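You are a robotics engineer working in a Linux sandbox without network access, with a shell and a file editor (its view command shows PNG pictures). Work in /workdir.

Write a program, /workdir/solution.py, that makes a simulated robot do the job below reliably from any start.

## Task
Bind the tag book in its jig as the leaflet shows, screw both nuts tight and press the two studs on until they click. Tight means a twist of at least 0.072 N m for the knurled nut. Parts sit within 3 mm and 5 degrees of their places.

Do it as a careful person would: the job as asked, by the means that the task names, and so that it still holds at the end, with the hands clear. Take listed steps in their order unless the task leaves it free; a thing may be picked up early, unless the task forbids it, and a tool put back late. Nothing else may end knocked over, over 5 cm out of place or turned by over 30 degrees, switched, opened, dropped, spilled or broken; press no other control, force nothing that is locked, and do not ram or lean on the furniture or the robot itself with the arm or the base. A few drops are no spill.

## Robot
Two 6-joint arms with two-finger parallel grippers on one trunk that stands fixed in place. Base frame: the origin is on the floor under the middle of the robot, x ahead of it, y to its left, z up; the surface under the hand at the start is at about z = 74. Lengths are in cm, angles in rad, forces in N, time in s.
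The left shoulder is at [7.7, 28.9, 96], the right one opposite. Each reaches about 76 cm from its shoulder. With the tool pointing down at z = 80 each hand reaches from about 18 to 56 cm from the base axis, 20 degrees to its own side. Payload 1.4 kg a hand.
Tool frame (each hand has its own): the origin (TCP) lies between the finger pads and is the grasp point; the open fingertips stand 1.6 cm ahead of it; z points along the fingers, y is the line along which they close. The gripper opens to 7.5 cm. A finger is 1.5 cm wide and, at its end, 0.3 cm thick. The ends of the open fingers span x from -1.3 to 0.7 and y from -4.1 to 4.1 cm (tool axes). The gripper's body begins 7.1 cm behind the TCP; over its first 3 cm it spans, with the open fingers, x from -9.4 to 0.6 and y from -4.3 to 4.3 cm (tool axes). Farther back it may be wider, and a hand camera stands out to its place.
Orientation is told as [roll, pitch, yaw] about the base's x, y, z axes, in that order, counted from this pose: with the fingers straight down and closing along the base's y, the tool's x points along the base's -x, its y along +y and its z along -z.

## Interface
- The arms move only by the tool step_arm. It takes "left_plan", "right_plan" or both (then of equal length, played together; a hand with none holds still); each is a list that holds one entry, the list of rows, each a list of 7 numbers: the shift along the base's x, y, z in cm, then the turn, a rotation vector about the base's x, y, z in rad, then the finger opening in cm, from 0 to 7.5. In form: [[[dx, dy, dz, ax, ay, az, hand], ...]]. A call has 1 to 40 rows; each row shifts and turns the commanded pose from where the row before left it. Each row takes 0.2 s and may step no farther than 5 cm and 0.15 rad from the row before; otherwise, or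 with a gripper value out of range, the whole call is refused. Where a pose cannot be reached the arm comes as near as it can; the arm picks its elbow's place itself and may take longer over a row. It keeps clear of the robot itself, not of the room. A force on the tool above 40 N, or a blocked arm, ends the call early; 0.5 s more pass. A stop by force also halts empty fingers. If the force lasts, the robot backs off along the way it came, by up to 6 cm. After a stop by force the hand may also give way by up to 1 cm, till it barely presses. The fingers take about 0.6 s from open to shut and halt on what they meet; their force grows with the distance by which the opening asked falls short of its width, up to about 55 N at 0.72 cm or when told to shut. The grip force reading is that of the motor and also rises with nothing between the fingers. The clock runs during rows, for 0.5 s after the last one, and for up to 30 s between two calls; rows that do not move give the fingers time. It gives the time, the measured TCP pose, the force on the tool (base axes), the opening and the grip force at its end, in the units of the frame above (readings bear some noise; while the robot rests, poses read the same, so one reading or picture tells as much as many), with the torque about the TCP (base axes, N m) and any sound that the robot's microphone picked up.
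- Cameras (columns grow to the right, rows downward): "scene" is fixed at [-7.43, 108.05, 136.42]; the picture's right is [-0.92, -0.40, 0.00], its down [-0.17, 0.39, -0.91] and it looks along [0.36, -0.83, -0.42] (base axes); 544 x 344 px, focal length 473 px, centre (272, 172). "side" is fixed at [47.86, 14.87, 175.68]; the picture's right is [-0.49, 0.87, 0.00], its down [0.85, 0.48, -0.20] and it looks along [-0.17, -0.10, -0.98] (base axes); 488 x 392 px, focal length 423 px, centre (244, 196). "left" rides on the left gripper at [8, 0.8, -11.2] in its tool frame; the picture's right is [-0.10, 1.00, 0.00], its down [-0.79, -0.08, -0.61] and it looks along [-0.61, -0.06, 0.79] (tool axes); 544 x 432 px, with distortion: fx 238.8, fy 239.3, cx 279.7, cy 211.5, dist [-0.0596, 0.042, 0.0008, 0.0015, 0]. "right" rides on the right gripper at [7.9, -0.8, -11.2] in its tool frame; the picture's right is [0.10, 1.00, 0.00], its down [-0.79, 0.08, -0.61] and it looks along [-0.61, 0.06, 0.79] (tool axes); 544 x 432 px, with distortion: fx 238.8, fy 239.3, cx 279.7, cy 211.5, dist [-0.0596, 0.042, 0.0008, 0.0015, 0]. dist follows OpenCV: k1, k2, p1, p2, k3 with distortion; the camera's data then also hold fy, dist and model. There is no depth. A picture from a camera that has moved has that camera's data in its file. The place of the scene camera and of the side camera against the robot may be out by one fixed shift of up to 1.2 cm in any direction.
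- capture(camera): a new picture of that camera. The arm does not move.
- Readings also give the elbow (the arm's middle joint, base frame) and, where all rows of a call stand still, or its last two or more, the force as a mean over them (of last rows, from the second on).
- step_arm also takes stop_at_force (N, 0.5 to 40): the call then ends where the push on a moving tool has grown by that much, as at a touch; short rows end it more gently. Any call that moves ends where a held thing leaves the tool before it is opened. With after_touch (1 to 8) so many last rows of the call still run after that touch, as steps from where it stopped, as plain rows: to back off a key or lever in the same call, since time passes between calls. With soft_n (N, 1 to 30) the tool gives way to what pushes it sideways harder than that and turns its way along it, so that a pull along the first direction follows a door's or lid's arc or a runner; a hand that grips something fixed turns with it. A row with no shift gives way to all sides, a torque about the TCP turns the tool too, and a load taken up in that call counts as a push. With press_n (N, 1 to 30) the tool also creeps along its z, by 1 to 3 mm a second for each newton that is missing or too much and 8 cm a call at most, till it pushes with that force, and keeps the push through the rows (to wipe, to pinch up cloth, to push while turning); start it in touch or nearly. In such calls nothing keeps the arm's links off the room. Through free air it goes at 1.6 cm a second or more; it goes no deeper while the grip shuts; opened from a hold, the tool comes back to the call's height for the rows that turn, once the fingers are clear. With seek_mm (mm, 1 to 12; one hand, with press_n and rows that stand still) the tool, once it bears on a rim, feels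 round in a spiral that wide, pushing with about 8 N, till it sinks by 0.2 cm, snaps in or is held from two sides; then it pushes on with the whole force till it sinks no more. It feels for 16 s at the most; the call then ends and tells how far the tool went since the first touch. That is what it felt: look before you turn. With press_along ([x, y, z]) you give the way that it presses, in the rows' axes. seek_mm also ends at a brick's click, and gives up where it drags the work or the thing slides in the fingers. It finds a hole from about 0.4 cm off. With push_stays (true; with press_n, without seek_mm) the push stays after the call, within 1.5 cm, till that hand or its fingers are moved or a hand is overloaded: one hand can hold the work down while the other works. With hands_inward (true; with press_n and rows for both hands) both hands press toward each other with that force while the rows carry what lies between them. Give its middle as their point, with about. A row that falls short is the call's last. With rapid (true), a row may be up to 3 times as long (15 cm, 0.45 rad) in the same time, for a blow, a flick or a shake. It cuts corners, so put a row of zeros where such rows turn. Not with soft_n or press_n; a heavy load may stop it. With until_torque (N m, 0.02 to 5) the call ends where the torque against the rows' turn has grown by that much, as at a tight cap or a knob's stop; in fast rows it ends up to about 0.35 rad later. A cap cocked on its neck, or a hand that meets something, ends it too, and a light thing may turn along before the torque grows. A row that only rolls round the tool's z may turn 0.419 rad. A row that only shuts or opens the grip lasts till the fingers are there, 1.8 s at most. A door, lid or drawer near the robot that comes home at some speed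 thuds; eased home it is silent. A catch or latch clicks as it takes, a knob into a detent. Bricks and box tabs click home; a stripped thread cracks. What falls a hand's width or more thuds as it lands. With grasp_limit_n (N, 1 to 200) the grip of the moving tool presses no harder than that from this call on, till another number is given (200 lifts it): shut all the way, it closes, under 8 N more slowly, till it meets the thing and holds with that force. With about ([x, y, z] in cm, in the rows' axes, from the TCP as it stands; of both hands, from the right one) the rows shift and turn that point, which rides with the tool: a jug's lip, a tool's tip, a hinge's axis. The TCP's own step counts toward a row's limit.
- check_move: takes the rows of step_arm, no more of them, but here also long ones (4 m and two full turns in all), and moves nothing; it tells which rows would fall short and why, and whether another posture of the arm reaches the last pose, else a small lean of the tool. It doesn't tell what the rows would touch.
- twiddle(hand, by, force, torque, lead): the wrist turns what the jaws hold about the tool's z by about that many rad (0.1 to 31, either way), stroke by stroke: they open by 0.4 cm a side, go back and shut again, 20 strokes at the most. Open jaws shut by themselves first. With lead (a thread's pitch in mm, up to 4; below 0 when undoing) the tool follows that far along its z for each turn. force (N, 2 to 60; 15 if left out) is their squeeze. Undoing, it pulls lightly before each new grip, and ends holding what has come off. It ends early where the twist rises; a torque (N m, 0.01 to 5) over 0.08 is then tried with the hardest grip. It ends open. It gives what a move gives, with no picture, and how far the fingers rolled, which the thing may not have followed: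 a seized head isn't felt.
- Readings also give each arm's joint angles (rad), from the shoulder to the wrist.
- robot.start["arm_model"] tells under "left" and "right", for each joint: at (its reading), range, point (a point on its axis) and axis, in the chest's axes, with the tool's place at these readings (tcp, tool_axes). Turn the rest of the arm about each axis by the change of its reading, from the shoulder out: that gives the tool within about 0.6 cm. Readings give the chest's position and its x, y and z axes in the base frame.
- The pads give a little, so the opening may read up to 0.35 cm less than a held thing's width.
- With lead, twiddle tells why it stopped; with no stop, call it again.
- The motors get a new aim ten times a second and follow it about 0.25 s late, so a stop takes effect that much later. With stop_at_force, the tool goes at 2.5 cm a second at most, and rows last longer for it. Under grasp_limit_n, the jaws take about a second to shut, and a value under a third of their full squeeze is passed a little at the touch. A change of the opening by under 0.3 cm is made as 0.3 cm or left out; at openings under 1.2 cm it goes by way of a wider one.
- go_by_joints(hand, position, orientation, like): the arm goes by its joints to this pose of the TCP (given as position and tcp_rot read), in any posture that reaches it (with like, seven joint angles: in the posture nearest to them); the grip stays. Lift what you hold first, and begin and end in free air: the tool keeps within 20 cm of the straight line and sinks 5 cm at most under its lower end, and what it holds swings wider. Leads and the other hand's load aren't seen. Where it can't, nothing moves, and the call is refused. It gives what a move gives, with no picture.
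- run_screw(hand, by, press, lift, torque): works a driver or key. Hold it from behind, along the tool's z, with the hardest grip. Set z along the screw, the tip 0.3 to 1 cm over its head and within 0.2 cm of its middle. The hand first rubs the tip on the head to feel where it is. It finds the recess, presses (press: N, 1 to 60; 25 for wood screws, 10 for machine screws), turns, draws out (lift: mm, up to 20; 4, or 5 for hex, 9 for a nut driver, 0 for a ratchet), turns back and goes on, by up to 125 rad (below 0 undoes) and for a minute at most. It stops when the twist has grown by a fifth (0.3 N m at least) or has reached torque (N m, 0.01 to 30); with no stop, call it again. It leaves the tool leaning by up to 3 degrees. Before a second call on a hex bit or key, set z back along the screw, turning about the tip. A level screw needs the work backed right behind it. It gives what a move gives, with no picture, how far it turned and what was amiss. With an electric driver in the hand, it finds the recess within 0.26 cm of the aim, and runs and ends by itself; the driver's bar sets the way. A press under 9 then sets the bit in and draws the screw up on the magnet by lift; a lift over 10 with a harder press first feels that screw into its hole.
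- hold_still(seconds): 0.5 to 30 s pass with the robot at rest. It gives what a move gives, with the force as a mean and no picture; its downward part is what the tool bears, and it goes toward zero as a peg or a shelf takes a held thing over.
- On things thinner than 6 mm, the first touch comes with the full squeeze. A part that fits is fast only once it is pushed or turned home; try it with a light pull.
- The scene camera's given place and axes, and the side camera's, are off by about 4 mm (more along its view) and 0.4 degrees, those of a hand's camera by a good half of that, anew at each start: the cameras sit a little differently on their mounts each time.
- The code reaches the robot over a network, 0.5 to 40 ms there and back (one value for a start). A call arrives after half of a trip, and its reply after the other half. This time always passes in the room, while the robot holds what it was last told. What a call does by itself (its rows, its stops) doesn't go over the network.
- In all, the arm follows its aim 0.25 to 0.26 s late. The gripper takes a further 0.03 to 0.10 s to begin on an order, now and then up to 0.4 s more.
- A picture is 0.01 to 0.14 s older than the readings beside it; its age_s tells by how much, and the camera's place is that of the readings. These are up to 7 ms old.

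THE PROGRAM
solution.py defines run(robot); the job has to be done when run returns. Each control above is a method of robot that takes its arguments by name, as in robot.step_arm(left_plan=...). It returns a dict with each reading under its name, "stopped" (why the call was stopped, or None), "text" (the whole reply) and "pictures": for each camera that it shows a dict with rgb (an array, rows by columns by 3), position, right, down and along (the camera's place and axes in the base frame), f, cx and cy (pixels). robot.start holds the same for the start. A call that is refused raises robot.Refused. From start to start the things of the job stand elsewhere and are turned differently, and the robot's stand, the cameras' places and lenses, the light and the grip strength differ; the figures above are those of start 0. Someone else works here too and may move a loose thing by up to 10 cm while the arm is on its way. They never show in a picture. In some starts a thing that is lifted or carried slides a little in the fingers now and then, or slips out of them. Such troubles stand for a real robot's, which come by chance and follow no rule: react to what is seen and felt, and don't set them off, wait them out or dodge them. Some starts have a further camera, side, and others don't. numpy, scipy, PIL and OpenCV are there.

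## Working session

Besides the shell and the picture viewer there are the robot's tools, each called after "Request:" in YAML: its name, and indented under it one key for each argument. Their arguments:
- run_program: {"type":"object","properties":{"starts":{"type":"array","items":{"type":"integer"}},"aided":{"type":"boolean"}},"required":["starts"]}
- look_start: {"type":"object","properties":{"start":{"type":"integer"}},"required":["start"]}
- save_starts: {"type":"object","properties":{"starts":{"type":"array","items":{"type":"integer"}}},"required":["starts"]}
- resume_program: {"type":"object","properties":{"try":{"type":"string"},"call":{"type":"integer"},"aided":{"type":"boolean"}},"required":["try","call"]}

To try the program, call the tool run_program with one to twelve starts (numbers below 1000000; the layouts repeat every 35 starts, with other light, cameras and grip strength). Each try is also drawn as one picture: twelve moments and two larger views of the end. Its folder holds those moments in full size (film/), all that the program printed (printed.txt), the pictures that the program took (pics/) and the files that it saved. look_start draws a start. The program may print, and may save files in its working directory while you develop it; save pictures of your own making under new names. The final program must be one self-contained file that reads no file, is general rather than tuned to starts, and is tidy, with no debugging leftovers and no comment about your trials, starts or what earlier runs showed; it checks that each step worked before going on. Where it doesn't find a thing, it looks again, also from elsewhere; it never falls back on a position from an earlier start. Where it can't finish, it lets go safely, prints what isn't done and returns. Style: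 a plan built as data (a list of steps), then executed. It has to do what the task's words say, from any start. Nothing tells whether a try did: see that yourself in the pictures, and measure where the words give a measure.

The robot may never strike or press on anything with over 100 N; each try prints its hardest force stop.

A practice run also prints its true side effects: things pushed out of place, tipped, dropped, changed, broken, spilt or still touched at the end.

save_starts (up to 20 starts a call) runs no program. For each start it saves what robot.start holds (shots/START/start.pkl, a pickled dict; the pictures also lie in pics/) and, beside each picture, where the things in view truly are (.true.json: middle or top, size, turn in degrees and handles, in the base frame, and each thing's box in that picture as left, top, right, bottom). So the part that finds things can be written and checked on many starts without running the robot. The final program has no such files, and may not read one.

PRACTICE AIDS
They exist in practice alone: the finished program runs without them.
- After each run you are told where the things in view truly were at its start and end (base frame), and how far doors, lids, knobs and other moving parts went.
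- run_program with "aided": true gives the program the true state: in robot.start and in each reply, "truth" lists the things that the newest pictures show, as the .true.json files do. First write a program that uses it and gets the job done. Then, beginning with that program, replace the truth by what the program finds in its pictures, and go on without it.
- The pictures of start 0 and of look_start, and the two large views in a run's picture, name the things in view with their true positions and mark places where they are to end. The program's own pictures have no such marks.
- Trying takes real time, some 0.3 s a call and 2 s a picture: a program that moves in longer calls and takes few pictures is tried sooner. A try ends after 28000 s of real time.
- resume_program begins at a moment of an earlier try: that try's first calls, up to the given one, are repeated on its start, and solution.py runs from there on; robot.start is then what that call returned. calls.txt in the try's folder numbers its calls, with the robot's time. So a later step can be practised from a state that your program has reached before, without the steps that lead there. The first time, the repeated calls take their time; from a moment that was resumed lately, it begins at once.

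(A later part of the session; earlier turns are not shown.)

View /workdir/v/a.png

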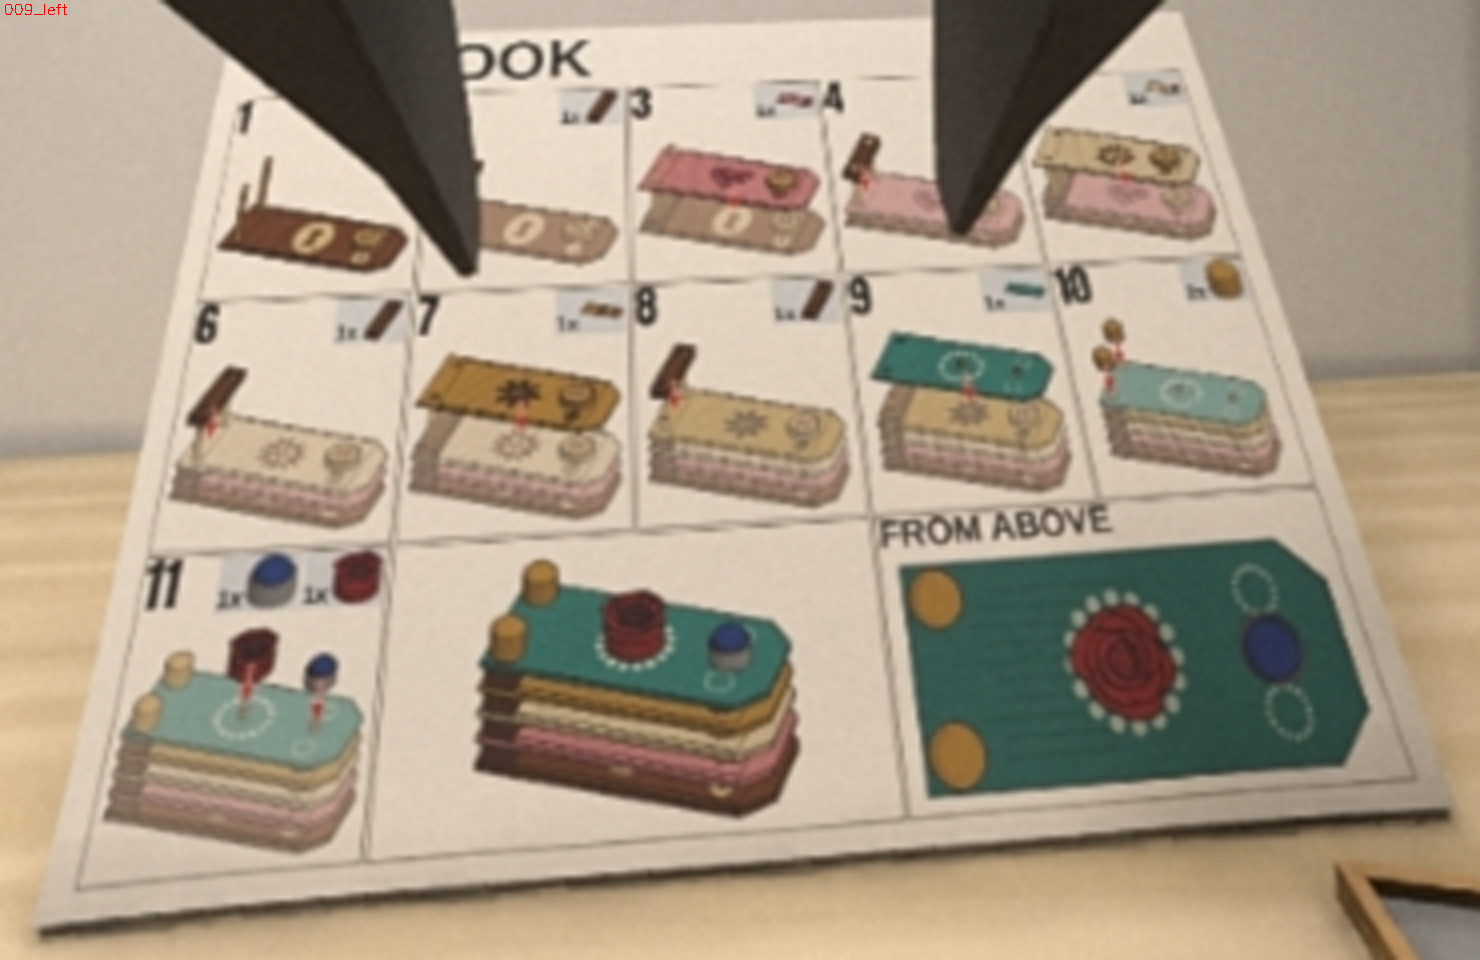

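View /workdir/v/b.png

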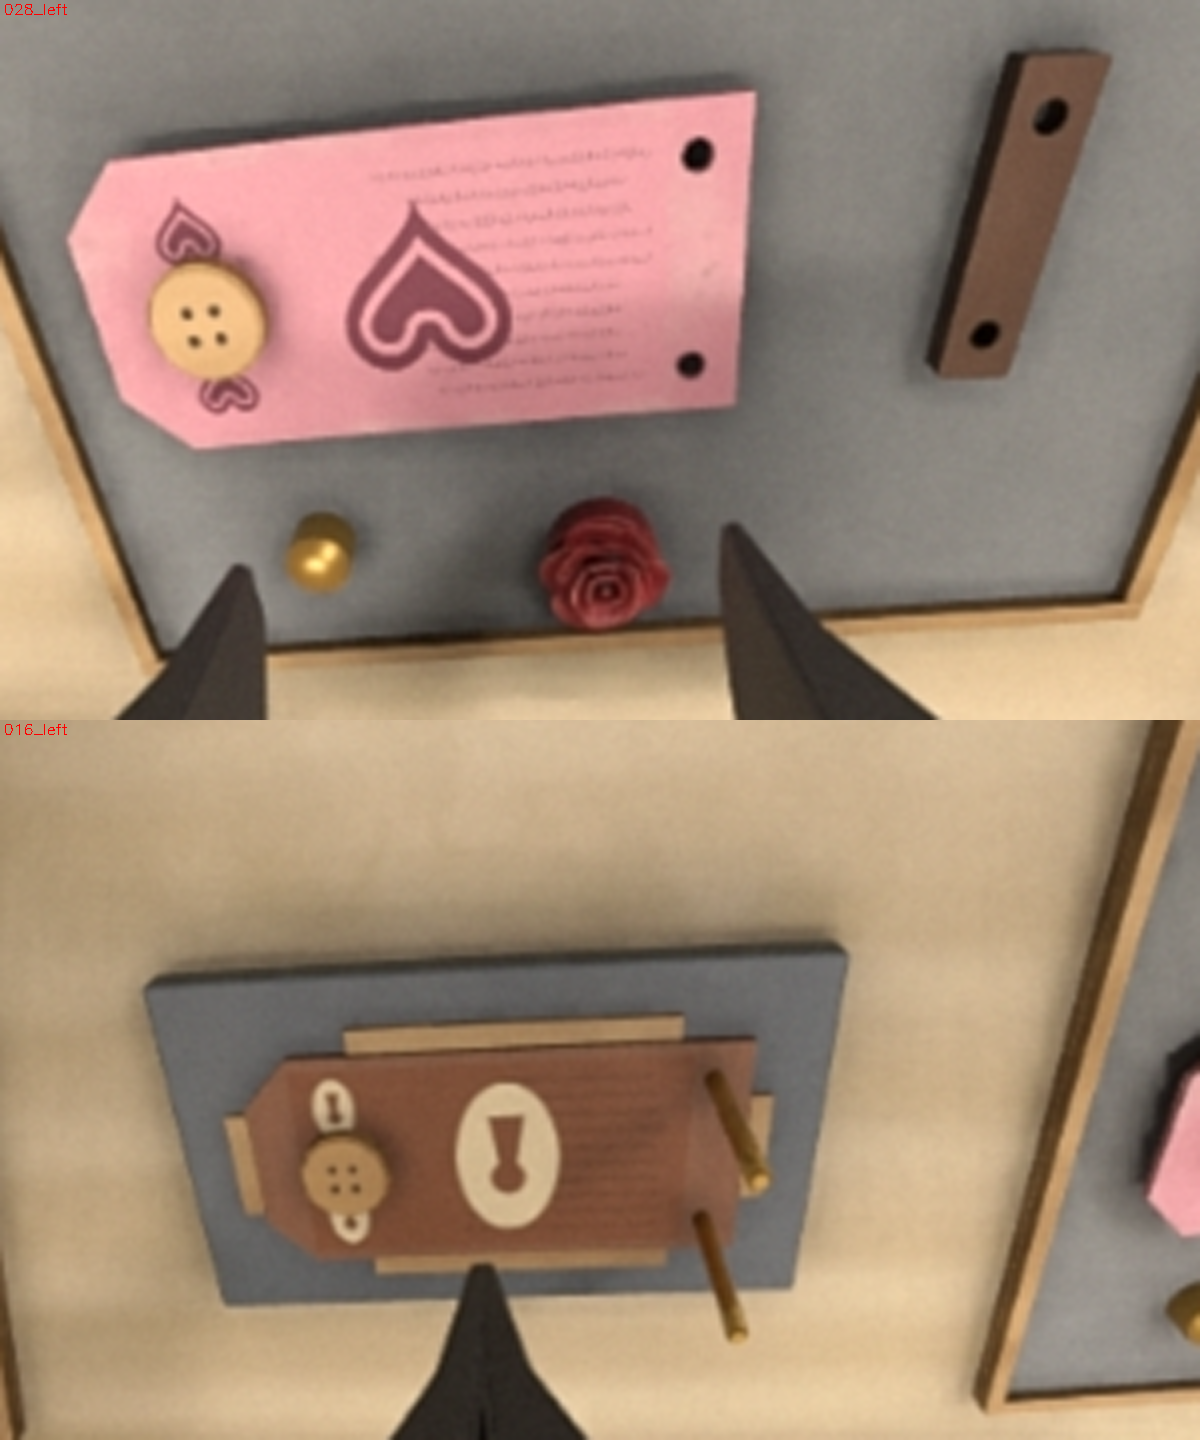

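View /workdir/v/c.png

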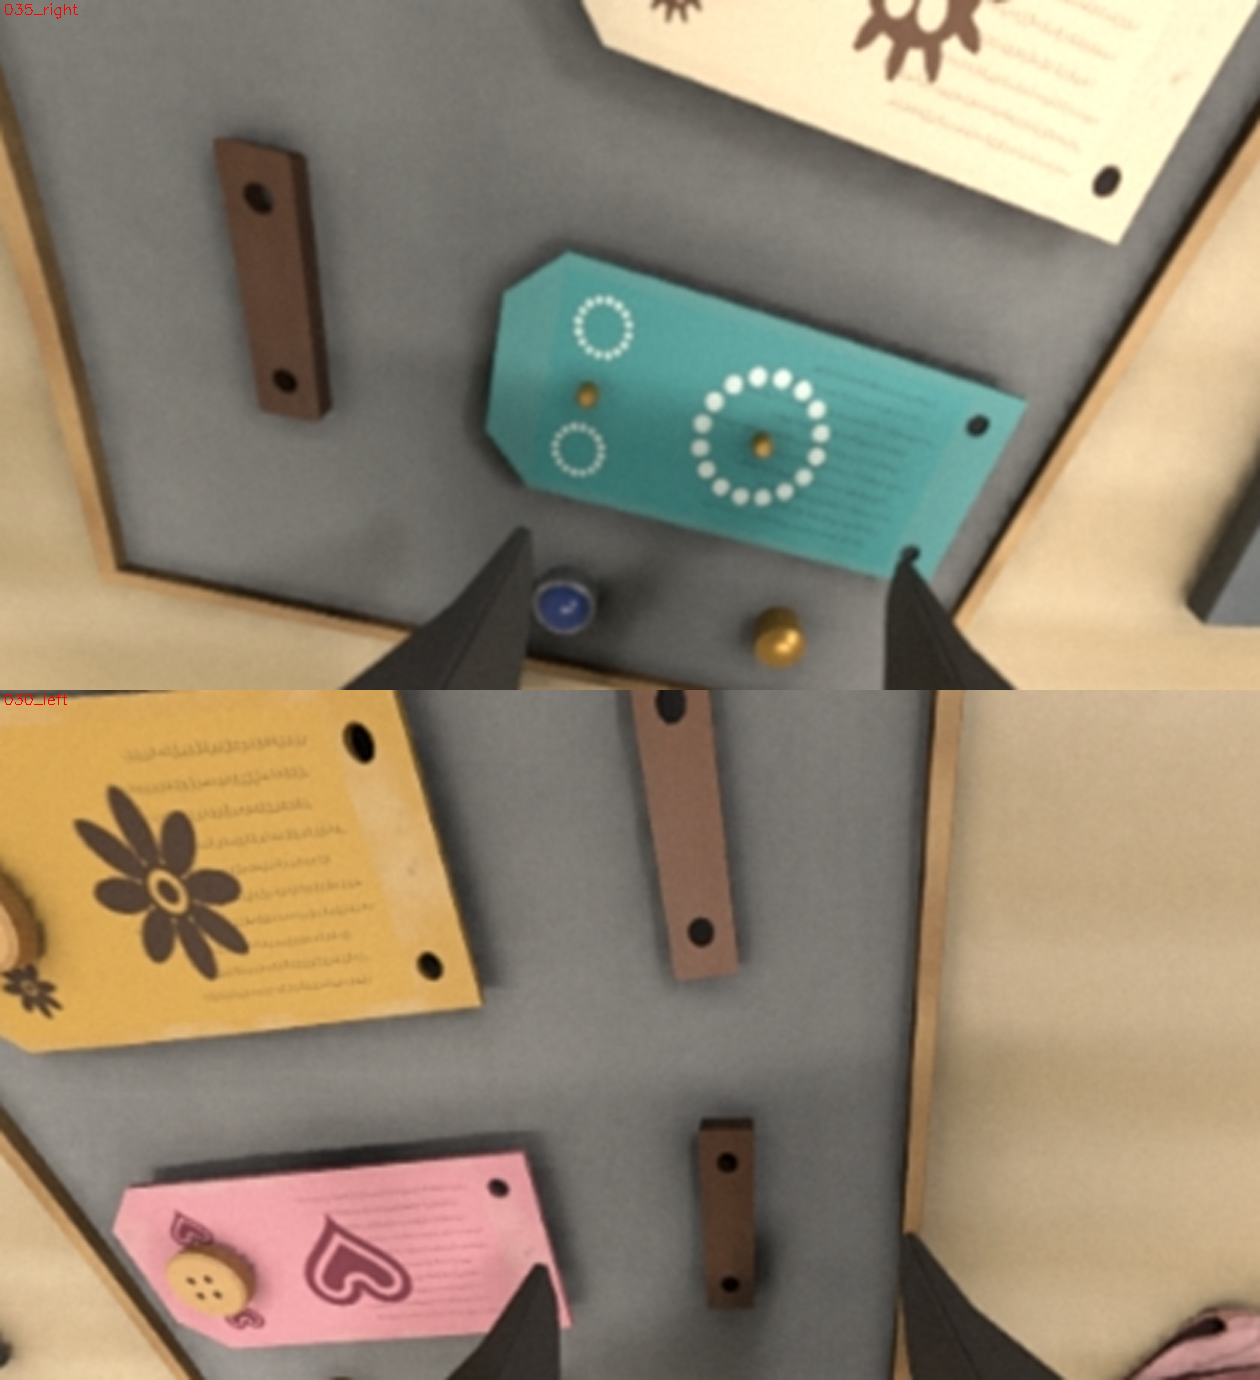

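```bash
cd /workdir; cat > tools/kin.py <<'E'
import numpy as np, pickle, json, glob
from scipy.spatial.transform import Rotation as Rot
from scipy.optimize import least_squares
def rv(v): return Rot.from_rotvec(v).as_matrix()
def Rx(a): return rv([a,0,0])
def Ry(a): return rv([0,a,0])
def Rz(a): return rv([0,0,a])
DOWN=np.diag([-1.,1,-1])
J=[0,1,3,4,5,6]
class Arm:
    def __init__(s,m,chest=(0,0,96)):
        s.at=np.array(m['at'])[J]; s.rng=np.array(m['range'])[J]; s.pt=np.array(m['point'])[J]+chest
        s.ax=np.array(m['axis'])[J]; s.ax/=np.linalg.norm(s.ax,axis=1)[:,None]
        s.tcp=np.array(m['tcp'])+chest; s.R0=Rot.from_matrix(np.array(m['tool_axes']).T).as_matrix()
    def fk(s,q,jac=False):
        R=np.eye(3);t=np.zeros(3);A=[];P=[]
        for i in range(6):
            A.append(R@s.ax[i]);P.append(R@s.pt[i]+t)
            a=s.ax[i];d=q[i]-s.at[i]
            K=np.array([[0,-a[2],a[1]],[a[2],0,-a[0]],[-a[1],a[0],0]]);Ri=np.eye(3)+np.sin(d)*K+(1-np.cos(d))*K@K
            t=t+R@(s.pt[i]-Ri@s.pt[i]);R=R@Ri
        p=R@s.tcp+t;Rt=R@s.R0
        if jac:
            A=np.array(A);P=np.array(P)
            return p,Rt,np.vstack([np.cross(A,p-P).T,A.T])
        return p,Rt
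    def ik(s,p,R,q=None,it=60):
        q=np.array([np.clip(0.3,*s.rng[0]),0.8,1.2,1.0,1.57,0]) if q is None else q.copy()
        W=np.array([1,1,1,20,20,20.])
        for k in range(it):
            pp,RR,Jm=s.fk(q,True)
            e=np.r_[p-pp,Rot.from_matrix(R@RR.T).as_rotvec()]*W
            if np.linalg.norm(e)<1e-3: break
            Jw=Jm*W[:,None]
            dq=np.linalg.solve(Jw.T@Jw+0.3*np.eye(6),Jw.T@e)
            q=q+dq*min(1,0.4/np.abs(dq).max()); q[2]=max(q[2],0.25)
        return q,np.linalg.norm(e)
def truth(s):
    T={}
    for f in glob.glob(f'/workdir/shots/{s}/pics/*.true.json'):
        for t in json.load(open(f))['things']: T[(t['name'],tuple(t['centre']))]=t
    return list(T.values())
def start(s): return pickle.load(open(f'/workdir/shots/{s}/start.pkl','rb'))
E
cat > tools/reach.py <<'E'
from kin import *
d=start(0); A={h:Arm(d['arm_model'][h]) for h in ('left','right')}
jigs=[(42,-4),(42,1),(42,6),(47,-9),(47,-4),(47,1),(47,6),(47,11),(52,-9),(52,-4),(52,1),(52,6),(52,11),(57,-4),(57,1)]
def st(h,p,yaw,tilt):
    q,e=A[h].ik(np.array(p,float),Rz(yaw)@Ry(tilt)@DOWN)
    if e>0.05: return '   --    '
    m=min((q-A[h].rng[:,0])[[0,1,3,4,5]].min(),(A[h].rng[:,1]-q).min())
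    return '%.2f/%+.2f'%(q[2]-0.24,m)[:9] if 0 else '%.1f/%+.2f'%(q[2]-0.24,m)
print('elbow bend / joint margin;  tilt + = camera raised')
for name,h,yaw,dy,tilts in [('L yaw+90 at holes','left',90,5.5,(0,10,20,30,38)),('R yaw-90 at holes','right',-90,5.5,(0,10,20,30,38)),('R yaw-90 at tip','right',-90,-4,(0,10,20,30,38)),('L yaw-90 at holes','left',-90,5.5,(0,-10,-20,-30,-40)),('R yaw+90 at tip','right',90,-4,(0,-10,-20,-30,-40)),('L yaw0 holes','left',0,5.5,(0,-10,-20,-30,-40)),('R yaw0 holes','right',0,5.5,(0,-10,-20,-30,-40))]:
    print(name,tilts)
    for j in jigs:
        print('  ',j,'\t',' | '.join(st(h,[j[0],j[1]+dy,82.5],np.radians(yaw),np.radians(t)) for t in tilts))
E
cd tools; python3 reach.py
```

```text
elbow bend / joint margin;  tilt + = camera raised
L yaw+90 at holes (0, 10, 20, 30, 38)
   (42, -4) 	 1.2/-0.10 | 1.4/-0.05 | 1.5/-0.02 | 1.6/+0.00 | 1.7/+0.01
   (42, 1) 	 1.4/+0.00 | 1.5/+0.06 | 1.6/+0.10 | 1.7/+0.14 | 1.7/+0.16
   (42, 6) 	 1.5/+0.12 | 1.6/+0.18 | 1.6/+0.24 | 1.7/+0.29 | 1.7/+0.32
   (47, -9) 	 0.6/-0.13 | 0.9/-0.09 | 1.0/-0.06 | 1.2/-0.05 | 1.3/-0.06
   (47, -4) 	 0.9/-0.04 | 1.1/+0.00 | 1.2/+0.04 | 1.3/+0.06 | 1.4/+0.06
   (47, 1) 	 1.1/+0.05 | 1.2/+0.11 | 1.3/+0.15 | 1.4/+0.18 | 1.4/+0.19
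   (47, 6) 	 1.2/+0.16 | 1.3/+0.22 | 1.4/+0.27 | 1.4/+0.31 | 1.4/+0.34
   (47, 11) 	 1.3/+0.27 | 1.3/+0.33 | 1.4/+0.39 | 1.4/+0.45 | 1.4/+0.49
   (52, -9) 	    --     | 0.3/-0.04 | 0.6/-0.01 | 0.8/-0.00 | 0.9/-0.01
   (52, -4) 	 0.3/+0.01 | 0.6/+0.05 | 0.8/+0.08 | 1.0/+0.10 | 1.0/+0.10
   (52, 1) 	 0.6/+0.09 | 0.8/+0.14 | 0.9/+0.18 | 1.0/+0.21 | 1.1/+0.22
   (52, 6) 	 0.8/+0.19 | 0.9/+0.24 | 1.0/+0.29 | 1.1/+0.33 | 1.1/+0.36
   (52, 11) 	 0.9/+0.29 | 1.0/+0.35 | 1.1/+0.40 | 1.1/+0.45 | 1.1/+0.49
   (57, -4) 	    --     |    --     |    --     | 0.4/+0.13 | 0.5/+0.14
   (57, 1) 	    --     |    --     | 0.4/+0.21 | 0.5/+0.24 | 0.6/+0.25
R yaw-90 at holes (0, 10, 20, 30, 38)
   (42, -4) 	 1.1/-0.16 | 1.3/-0.11 | 1.4/-0.08 | 1.5/-0.07 | 1.6/-0.07
   (42, 1) 	 0.8/-0.24 | 1.1/-0.20 | 1.2/-0.18 | 1.4/-0.17 | 1.5/-0.19
   (42, 6) 	 0.4/-0.31 | 0.8/-0.28 | 1.0/-0.26 | 1.2/-0.27 | 1.3/-0.29
   (47, -9) 	 1.0/-0.01 | 1.1/+0.04 | 1.2/+0.08 | 1.3/+0.10 | 1.4/+0.11
   (47, -4) 	 0.7/-0.10 | 0.9/-0.05 | 1.1/-0.02 | 1.2/-0.01 | 1.3/-0.01
   (47, 1) 	 0.3/-0.18 | 0.7/-0.14 | 0.9/-0.12 | 1.1/-0.11 | 1.2/-0.13
   (47, 6) 	    --     | 0.1/-0.22 | 0.7/-0.20 | 0.9/-0.20 | 1.0/-0.22
   (47, 11) 	    --     |    --     |    --     | 0.6/-0.28 | 0.8/-0.30
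   (52, -9) 	 0.5/+0.04 | 0.7/+0.09 | 0.9/+0.12 | 1.0/+0.14 | 1.1/+0.15
   (52, -4) 	    --     | 0.5/-0.00 | 0.7/+0.02 | 0.9/+0.04 | 1.0/+0.03
   (52, 1) 	    --     |    --     | 0.4/-0.06 | 0.7/-0.06 | 0.8/-0.07
   (52, 6) 	    --     |    --     |    --     | 0.4/-0.15 | 0.6/-0.17
   (52, 11) 	    --     |    --     |    --     |    --     | 0.1/-0.25
   (57, -4) 	    --     |    --     |    --     | 0.2/+0.08 | 0.4/+0.07
   (57, 1) 	    --     |    --     |    --     |    --     |    --    
R yaw-90 at tip (0, 10, 20, 30, 38)
   (42, -4) 	 1.4/+0.03 | 1.5/+0.09 | 1.6/+0.14 | 1.7/+0.18 | 1.7/+0.20
   (42, 1) 	 1.3/-0.07 | 1.4/-0.02 | 1.5/+0.02 | 1.6/+0.04 | 1.7/+0.05
   (42, 6) 	 1.1/-0.17 | 1.2/-0.12 | 1.4/-0.09 | 1.5/-0.08 | 1.6/-0.08
   (47, -9) 	 1.2/+0.19 | 1.3/+0.25 | 1.4/+0.30 | 1.4/+0.35 | 1.4/+0.39
   (47, -4) 	 1.1/+0.08 | 1.2/+0.14 | 1.3/+0.18 | 1.4/+0.22 | 1.4/+0.24
   (47, 1) 	 0.9/-0.01 | 1.1/+0.03 | 1.2/+0.07 | 1.3/+0.09 | 1.4/+0.10
   (47, 6) 	 0.7/-0.10 | 0.9/-0.06 | 1.1/-0.03 | 1.2/-0.02 | 1.3/-0.03
   (47, 11) 	 0.2/-0.18 | 0.7/-0.15 | 0.9/-0.13 | 1.1/-0.12 | 1.2/-0.14
   (52, -9) 	 0.9/+0.22 | 1.0/+0.28 | 1.0/+0.32 | 1.1/+0.37 | 1.1/+0.40
   (52, -4) 	 0.7/+0.12 | 0.9/+0.17 | 1.0/+0.21 | 1.1/+0.25 | 1.1/+0.26
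   (52, 1) 	 0.4/+0.03 | 0.7/+0.08 | 0.9/+0.11 | 1.0/+0.13 | 1.1/+0.14
   (52, 6) 	    --     | 0.4/-0.01 | 0.7/+0.01 | 0.9/+0.03 | 1.0/+0.02
   (52, 11) 	    --     |    --     | 0.4/-0.07 | 0.7/-0.07 | 0.8/-0.08
   (57, -4) 	    --     | 0.0/+0.08 | 0.4/+0.24 | 0.6/+0.27 | 0.6/+0.29
   (57, 1) 	    --     |    --     | 0.1/+0.14 | 0.5/+0.16 | 0.6/+0.17
L yaw-90 at holes (0, -10, -20, -30, -40)
   (42, -4) 	 0.8/+0.37 | 1.0/+0.58 | 1.2/+0.77 | 1.4/+0.95 | 1.5/+0.95
   (42, 1) 	 1.0/+0.50 | 1.2/+0.66 | 1.4/+0.81 | 1.5/+0.96 | 1.6/+0.91
   (42, 6) 	 1.2/+0.59 | 1.4/+0.71 | 1.5/+0.83 | 1.6/+0.91 | 1.6/+0.87
   (47, -9) 	    --     |    --     | 0.6/+0.49 | 0.9/+0.75 | 1.1/+0.96
   (47, -4) 	    --     | 0.6/+0.39 | 0.9/+0.61 | 1.1/+0.80 | 1.2/+0.93
   (47, 1) 	 0.7/+0.33 | 0.9/+0.51 | 1.1/+0.67 | 1.2/+0.81 | 1.3/+0.89
   (47, 6) 	 0.9/+0.45 | 1.1/+0.58 | 1.2/+0.69 | 1.3/+0.80 | 1.4/+0.83
   (47, 11) 	 1.1/+0.53 | 1.2/+0.62 | 1.3/+0.69 | 1.3/+0.74 | 1.4/+0.68
   (52, -9) 	    --     |    --     |    --     | 0.2/+0.43 | 0.7/+0.75
   (52, -4) 	    --     |    --     | 0.3/+0.31 | 0.6/+0.58 | 0.8/+0.78
   (52, 1) 	    --     | 0.3/+0.24 | 0.6/+0.46 | 0.8/+0.62 | 1.0/+0.77
   (52, 6) 	 0.4/+0.21 | 0.7/+0.38 | 0.8/+0.51 | 0.9/+0.62 | 1.0/+0.72
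   (52, 11) 	 0.7/+0.34 | 0.8/+0.45 | 0.9/+0.53 | 1.0/+0.60 | 1.1/+0.64
   (57, -4) 	    --     |    --     |    --     |    --     |    --    
   (57, 1) 	    --     |    --     |    --     |    --     | 0.4/+0.48
R yaw+90 at tip (0, -10, -20, -30, -40)
   (42, -4) 	 1.1/+0.53 | 1.3/+0.68 | 1.4/+0.82 | 1.5/+0.95 | 1.6/+0.90
   (42, 1) 	 0.9/+0.42 | 1.1/+0.61 | 1.2/+0.79 | 1.4/+0.96 | 1.5/+0.94
   (42, 6) 	 0.5/+0.23 | 0.8/+0.50 | 1.0/+0.73 | 1.2/+0.93 | 1.4/+0.98
   (47, -9) 	 1.0/+0.48 | 1.1/+0.59 | 1.2/+0.70 | 1.3/+0.79 | 1.4/+0.79
   (47, -4) 	 0.8/+0.37 | 0.9/+0.54 | 1.1/+0.68 | 1.2/+0.81 | 1.3/+0.89
   (47, 1) 	 0.4/+0.19 | 0.7/+0.44 | 0.9/+0.63 | 1.1/+0.81 | 1.2/+0.92
   (47, 6) 	    --     | 0.2/+0.22 | 0.7/+0.54 | 0.9/+0.77 | 1.1/+0.95
   (47, 11) 	    --     |    --     | 0.0/+0.23 | 0.7/+0.68 | 0.9/+0.95
   (52, -9) 	 0.5/+0.26 | 0.7/+0.41 | 0.9/+0.52 | 1.0/+0.62 | 1.0/+0.70
   (52, -4) 	    --     | 0.5/+0.30 | 0.7/+0.48 | 0.9/+0.63 | 1.0/+0.76
   (52, 1) 	    --     |    --     | 0.4/+0.38 | 0.7/+0.60 | 0.9/+0.78
   (52, 6) 	    --     |    --     |    --     | 0.4/+0.50 | 0.7/+0.77
   (52, 11) 	    --     |    --     |    --     |    --     | 0.4/+0.68
   (57, -4) 	    --     |    --     |    --     | 0.1/+0.22 | 0.5/+0.48
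   (57, 1) 	    --     |    --     |    --     |    --     | 0.2/+0.43
L yaw0 holes (0, -10, -20, -30, -40)
   (42, -4) 	 0.7/+0.34 | 1.0/+0.61 | 1.2/+0.85 | 1.4/+1.09 | 1.6/+1.07
   (42, 1) 	 0.9/+0.46 | 1.2/+0.71 | 1.4/+0.95 | 1.6/+1.19 | 1.8/+1.02
   (42, 6) 	 1.1/+0.54 | 1.4/+0.78 | 1.6/+1.03 | 1.8/+1.04 | 1.9/+0.87
   (47, -9) 	    --     |    --     | 0.6/+0.58 | 1.0/+0.88 | 1.2/+1.07
   (47, -4) 	    --     | 0.6/+0.44 | 1.0/+0.75 | 1.2/+1.02 | 1.4/+1.11
   (47, 1) 	 0.5/+0.23 | 0.9/+0.57 | 1.2/+0.86 | 1.4/+1.13 | 1.6/+1.16
   (47, 6) 	 0.7/+0.36 | 1.1/+0.66 | 1.3/+0.94 | 1.6/+1.21 | 1.8/+1.06
   (47, 11) 	 0.9/+0.43 | 1.2/+0.72 | 1.4/+1.00 | 1.7/+1.15 | 1.9/+0.95
   (52, -9) 	    --     |    --     |    --     | 0.6/+0.74 | 0.9/+1.07
   (52, -4) 	    --     |    --     | 0.5/+0.56 | 0.9/+0.91 | 1.2/+1.14
   (52, 1) 	    --     | 0.3/+0.31 | 0.8/+0.71 | 1.1/+1.03 | 1.4/+1.20
   (52, 6) 	    --     | 0.6/+0.47 | 1.0/+0.81 | 1.3/+1.12 | 1.5/+1.25
   (52, 11) 	 0.2/+0.12 | 0.8/+0.56 | 1.1/+0.88 | 1.4/+1.19 | 1.6/+1.18
   (57, -4) 	    --     |    --     |    --     | 0.5/+0.71 | 0.9/+1.10
   (57, 1) 	    --     |    --     | 0.1/+0.37 | 0.8/+0.88 | 1.1/+1.21
R yaw0 holes (0, -10, -20, -30, -40)
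   (42, -4) 	 0.4/+0.22 | 0.8/+0.53 | 1.1/+0.78 | 1.3/+1.02 | 1.5/+1.04
   (42, 1) 	    --     | 0.4/+0.32 | 0.8/+0.63 | 1.0/+0.88 | 1.2/+1.01
   (42, 6) 	    --     |    --     | 0.2/+0.31 | 0.7/+0.68 | 0.9/+0.94
   (47, -9) 	    --     | 0.7/+0.50 | 1.0/+0.79 | 1.3/+1.07 | 1.5/+1.13
   (47, -4) 	    --     | 0.3/+0.29 | 0.8/+0.66 | 1.1/+0.94 | 1.3/+1.08
   (47, 1) 	    --     |    --     | 0.3/+0.41 | 0.8/+0.78 | 1.0/+1.04
   (47, 6) 	    --     |    --     |    --     | 0.1/+0.40 | 0.7/+0.86
   (47, 11) 	    --     |    --     |    --     |    --     |    --    
   (52, -9) 	    --     |    --     | 0.7/+0.63 | 1.0/+0.96 | 1.3/+1.16
   (52, -4) 	    --     |    --     | 0.1/+0.36 | 0.8/+0.82 | 1.1/+1.12
   (52, 1) 	    --     |    --     |    --     | 0.2/+0.54 | 0.7/+0.96
   (52, 6) 	    --     |    --     |    --     |    --     |    --    
   (52, 11) 	    --     |    --     |    --     |    --     |    --    
   (57, -4) 	    --     |    --     |    --     |    --     | 0.7/+1.00
   (57, 1) 	    --     |    --     |    --     |    --     | 0.1/+0.66
```

```bash
cd /workdir; mkdir -p exp; cat > exp/base.py <<'E'
import numpy as np, pickle
from scipy.spatial.transform import Rotation as Rot
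def rv(v): return Rot.from_rotvec(v).as_matrix()
def Rx(a): return rv([a,0,0])
def Ry(a): return rv([0,a,0])
def Rz(a): return rv([0,0,a])
DOWN=np.diag([-1.,1,-1])
def ori(yaw,tilt,roll=0): return Rz(np.radians(yaw))@Ry(np.radians(tilt))@Rx(np.radians(roll))@DOWN
class Dev:
    def __init__(s,robot):
        s.robot=robot; s.r=robot.start; s.log=[]
        s.cmd={h:s.read(h) for h in ('left','right')}; s.op={'left':7.5,'right':7.5}
    def read(s,h): return np.array(s.r[h+'_position']),Rot.from_euler('xyz',s.r[h+'_tcp_rot']).as_matrix()@DOWN
    def go(s,h,p,R=None,op=None,v=3,still=2,quiet=False,**kw):
        p0,R0=s.cmd[h]; R=R0 if R is None else R
        op=s.op[h] if op is None else op; s.op[h]=op
        d=np.array(p)-p0; w=Rot.from_matrix(R@R0.T).as_rotvec()
        n=int(max(np.linalg.norm(d)/v,np.linalg.norm(w)/0.1))+1
        rows=[list(map(float,[*(d/n),*(w/n),op]))]*n+[[0,0,0,0,0,0,op]]*still
        s.r=s.robot.step_arm(**{h+'_plan':[rows]},**kw)
        s.cmd[h]=(np.array(p,float),R)
        pm,Rm=s.read(h)
        s.log.append(dict(kind='go',h=h,cmd=s.cmd[h],r={k:v for k,v in s.r.items() if k!='pictures'}))
        if not quiet: print('go',h,np.round(p,2),'err',np.round(pm-p,2),np.round(np.degrees(Rot.from_matrix(Rm@R.T).as_rotvec()),1),s.r['stopped'],s.r[h+'_ft_force'],s.r[h+'_opening'])
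        return s.r
    def cap(s,c,tag=''):
        r=s.robot.capture(camera=c)
        s.log.append(dict(kind='pic',cam=c,tag=tag,pic=r['pictures'][c],cmd=s.cmd.get(c),r={k:v for k,v in s.r.items() if k!='pictures'},truth=r.get('truth')))
        return r['pictures'][c]
    def save(s): pickle.dump(s.log,open('log.pkl','wb'))
E
cat exp/base.py - > solution.py <<'E'
def run(robot):
    D=Dev(robot); L='left'
    D.go(L,[42,8,95]);
    D.go(L,[47,11.5,88],ori(-90,-25),5.6); D.cap(L,'B')
    D.go(L,[47,11.5,83.5]); D.cap(L,'B')
    for ax in range(3):
        for sg in (1,-1,-1,1):
            for k in range(8):
                p=D.cmd[L][0].copy(); p[ax]+=0.15*sg*(1 if ax<2 else 1); D.go(L,p,still=0)
            D.cap(L,'step')
    for t in range(4):
        D.r=robot.hold_still(seconds=1); print('hold',D.r['left_position'],D.r['left_tcp_rot'])
    D.go(L,[47,4,86],ori(-90,-45),7.5); D.cap(L,'B45')
    D.go(L,[47,4,83],ori(-90,-50),7.5); D.cap(L,'B50')
    D.go(L,[47,8,92],ori(-45,-25)); D.cap(L,'d')
    D.go(L,[50,11.5,87],ori(0,-45)); D.cap(L,'n')
    D.go(L,[53,11.5,84],ori(0,-45)); D.cap(L,'n')
    D.go(L,[50,6,86],ori(0,0)); D.cap(L,'n')
    D.go(L,[47,11.5,88],ori(90,0)); D.cap(L,'A0')
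    D.go(L,[47,11.5,84],ori(90,30),5.6); D.cap(L,'A30')
    D.go(L,[47,11.5,92],ori(0,0),0)
    D.go(L,[47,17.5,80],ori(0,0),0); D.cap(L,'push')
    D.go(L,[47,16.5,76.5],v=1); D.cap(L,'push');D.cap('scene')
    r=D.go(L,[47,11,76.5],v=0.3,stop_at_force=25); print(r['text']); D.cap(L,'push')
    D.save()
E
```

```text
(no output)
```

Request:
run_program:
  starts: [0]
  aided: true

```text
start 0: the program ran to its end; ended at 117 s after 141 calls; force stops 0; side effects: book jig is still touched; picture: runs/005_start0/film.png
truly, at the start (base frame, cm): spacer bar middle [46.1, 40.1, 75.0], turned -91.0 degrees; pink page middle [46.8, 28.9, 76.0], turned -87.0 degrees; spacer bar middle [34.5, -25.5, 75.0], turned -105.0 degrees; cream page middle [37.2, -14.6, 76.0], turned -104.0 degrees; spacer bar middle [36.9, 39.6, 75.0], turned -85.0 degrees; gold page middle [37.6, 28.4, 76.0], turned -87.0 degrees; spacer bar middle [43.4, -27.7, 75.0], turned -99.0 degrees; teal front cover middle [46.1, -16.8, 75.9], turned -104.0 degrees; knurled nut middle [52.9, 26.3, 75.3], turned -87.0 degrees; knurled nut middle [52.6, -15.4, 75.3], turned -104.0 degrees; red rose stud middle [53.2, 32.9, 75.6], turned -87.0 degrees; blue jewel stud middle [51.6, -21.8, 75.3], turned -104.0 degrees; back cover middle [47.0, 6.0, 78.2], turned -90.0 degrees; binding jig middle [47.0, 6.0, 74.8], turned -90.0 degrees; cover tray middle [42.2, -20.0, 74.7], turned -104.0 degrees; page tray middle [43.5, 32.7, 74.7], turned -87.0 degrees
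truly, at the end (base frame, cm): spacer bar middle [46.1, 40.1, 75.0], turned -91.0 degrees; pink page middle [46.8, 28.9, 76.0], turned -87.0 degrees; spacer bar middle [34.5, -25.5, 75.0], turned -105.0 degrees; cream page middle [37.2, -14.6, 76.0], turned -104.0 degrees; spacer bar middle [36.9, 39.6, 75.0], turned -85.0 degrees; gold page middle [37.6, 28.4, 76.0], turned -87.0 degrees; spacer bar middle [43.4, -27.7, 75.0], turned -99.0 degrees; teal front cover middle [46.1, -16.8, 75.9], turned -104.0 degrees; knurled nut middle [52.9, 26.3, 75.3], turned -87.0 degrees; knurled nut middle [52.6, -15.4, 75.3], turned -104.0 degrees; red rose stud middle [53.2, 32.9, 75.6], turned -87.0 degrees; blue jewel stud middle [51.6, -21.8, 75.3], turned -104.0 degrees; back cover middle [47.0, 6.0, 78.2], turned -90.0 degrees; binding jig middle [47.0, 6.0, 74.8], turned -90.0 degrees; page tray middle [43.5, 32.7, 74.7], turned -87.0 degrees; tag book leaflet middle [69.4, 4.4, 87.3], turned -91.0 degrees
] 5.59
go left [47.   11.5  83.05] err [ 0.27 -0.04  0.5 ] [ 0.1 -1.2  0.3] None [-1.3, -0.2, 0.3] 5.59
go left [47.  11.5 83.2] err [ 0.18 -0.01  0.34] [ 0.2 -1.   0.3] None [-1.9, -0.3, -1.1] 5.59
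go left [47.   11.5  83.35] err [0.08 0.02 0.21] [ 0.3 -0.7  0.2] None [-3.2, 0.8, -1.5] 5.59
go left [47.  11.5 83.5] err [-0.04  0.07  0.02] [ 0.4 -0.5  0.2] None [-4.0, 0.3, -0.1] 5.59
hold [46.94, 11.6, 83.52] [0.009, -0.429, -1.569]
hold [46.95, 11.6, 83.53] [0.009, -0.429, -1.569]
hold [46.96, 11.6, 83.53] [0.009, -0.429, -1.569]
hold [46.97, 11.6, 83.54] [0.009, -0.429, -1.569]
go left [47  4 86] err [-0.01  0.49 -0.93] [1.6 0.5 0.3] None [7.1, -1.1, -0.6] 7.49
go left [47  4 83] err [0.33 0.08 0.78] [ 0.7 -1.5  0.1] None [1.2, -1.0, 1.3] 7.49
go left [47  8 92] err [-0.21  0.08 -0.93] [ 0.   0.8 -0.4] None [-1.7, 1.8, -3.3] 7.49
go left [50.  11.5 87. ] err [-0.07  0.05 -0.38] [ 0.5  1.1 -0.5] None [5.3, -2.1, 1.0] 7.49
go left [53.  11.5 84. ] err [-0.78  0.24  0.02] [0.4 0.7 0.4] None [-6.4, 3.0, 1.8] 7.49
go left [50  6 86] err [ 0.66  0.95 -0.27] [ 0.4 -7.  -0.3] None [2.4, 0.4, 0.5] 7.49
go left [47.  11.5 88. ] err [-0.2   0.59 -1.35] [ 6.   1.5 -1.1] None [7.0, -2.1, -0.6] 7.49
go left [47.  11.5 84. ] err [ 0.44  0.85 -0.07] [ 6.6 -0.5  0.2] None [3.0, -0.6, 2.3] 5.59
go left [47.  11.5 92. ] err [-0.07  0.63 -0.57] [-0.3 -5.1  0.7] None [-7.9, 3.7, -4.1] 0.0
go left [47.  17.5 80. ] err [0.27 0.37 0.37] [ 0.1 -6.   0.3] None [0.8, -0.1, 1.1] 0.0
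go left [47.  16.5 76.5] err [0.55 0.67 0.68] [-0.1 -6.5 -0.3] None [-1.8, 1.5, 2.4] 0.0
go left [47.  11.  76.5] err [0.21 3.03 0.23] [ 3.6 -5.6  0. ] None [-8.7, 8.8, 2.9] 0.0
clock: 117.0
left_position: [47.21, 14.03, 76.73]
left_tcp_rot: [0.063, -0.098, -0.003]
left_ft_force: [-8.7, 8.8, 2.9]
left_mean force: [-8.42, 8.67, 1.84]
left_ft_torque: [-0.04, -0.03, -0.06]
left_opening: 0.0
left_grasp_force: 41.0
left_joint angles: [0.37, 0.955, 0.0, 1.271, 0.846, 1.665, 0.367]
left_elbow: [28.0, 21.49, 111.2]
right_position: [28.79, -16.84, 100.23]
right_tcp_rot: [0.009, 0.004, 0.009]
right_ft_force: [1.2, -0.6, 0.2]
right_mean force: [-0.16, -0.04, 0.0]
right_ft_torque: [-0.05, -0.01, -0.01]
right_opening: 7.49
right_grasp_force: 0.0
right_joint angles: [0.447, 0.117, 0.0, 1.614, 1.41, 1.562, 0.438]
right_elbow: [10.59, -27.79, 122.2]
left joints allow a turn about the tool's z of: [2.443, -1.571]
chest position: [-0.01, 0.02, 96.01]
chest axes: [[1.0, 0.0, 0.0], [0.0, 1.0, -0.0001], [0.0, 0.0001, 1.0]]
```

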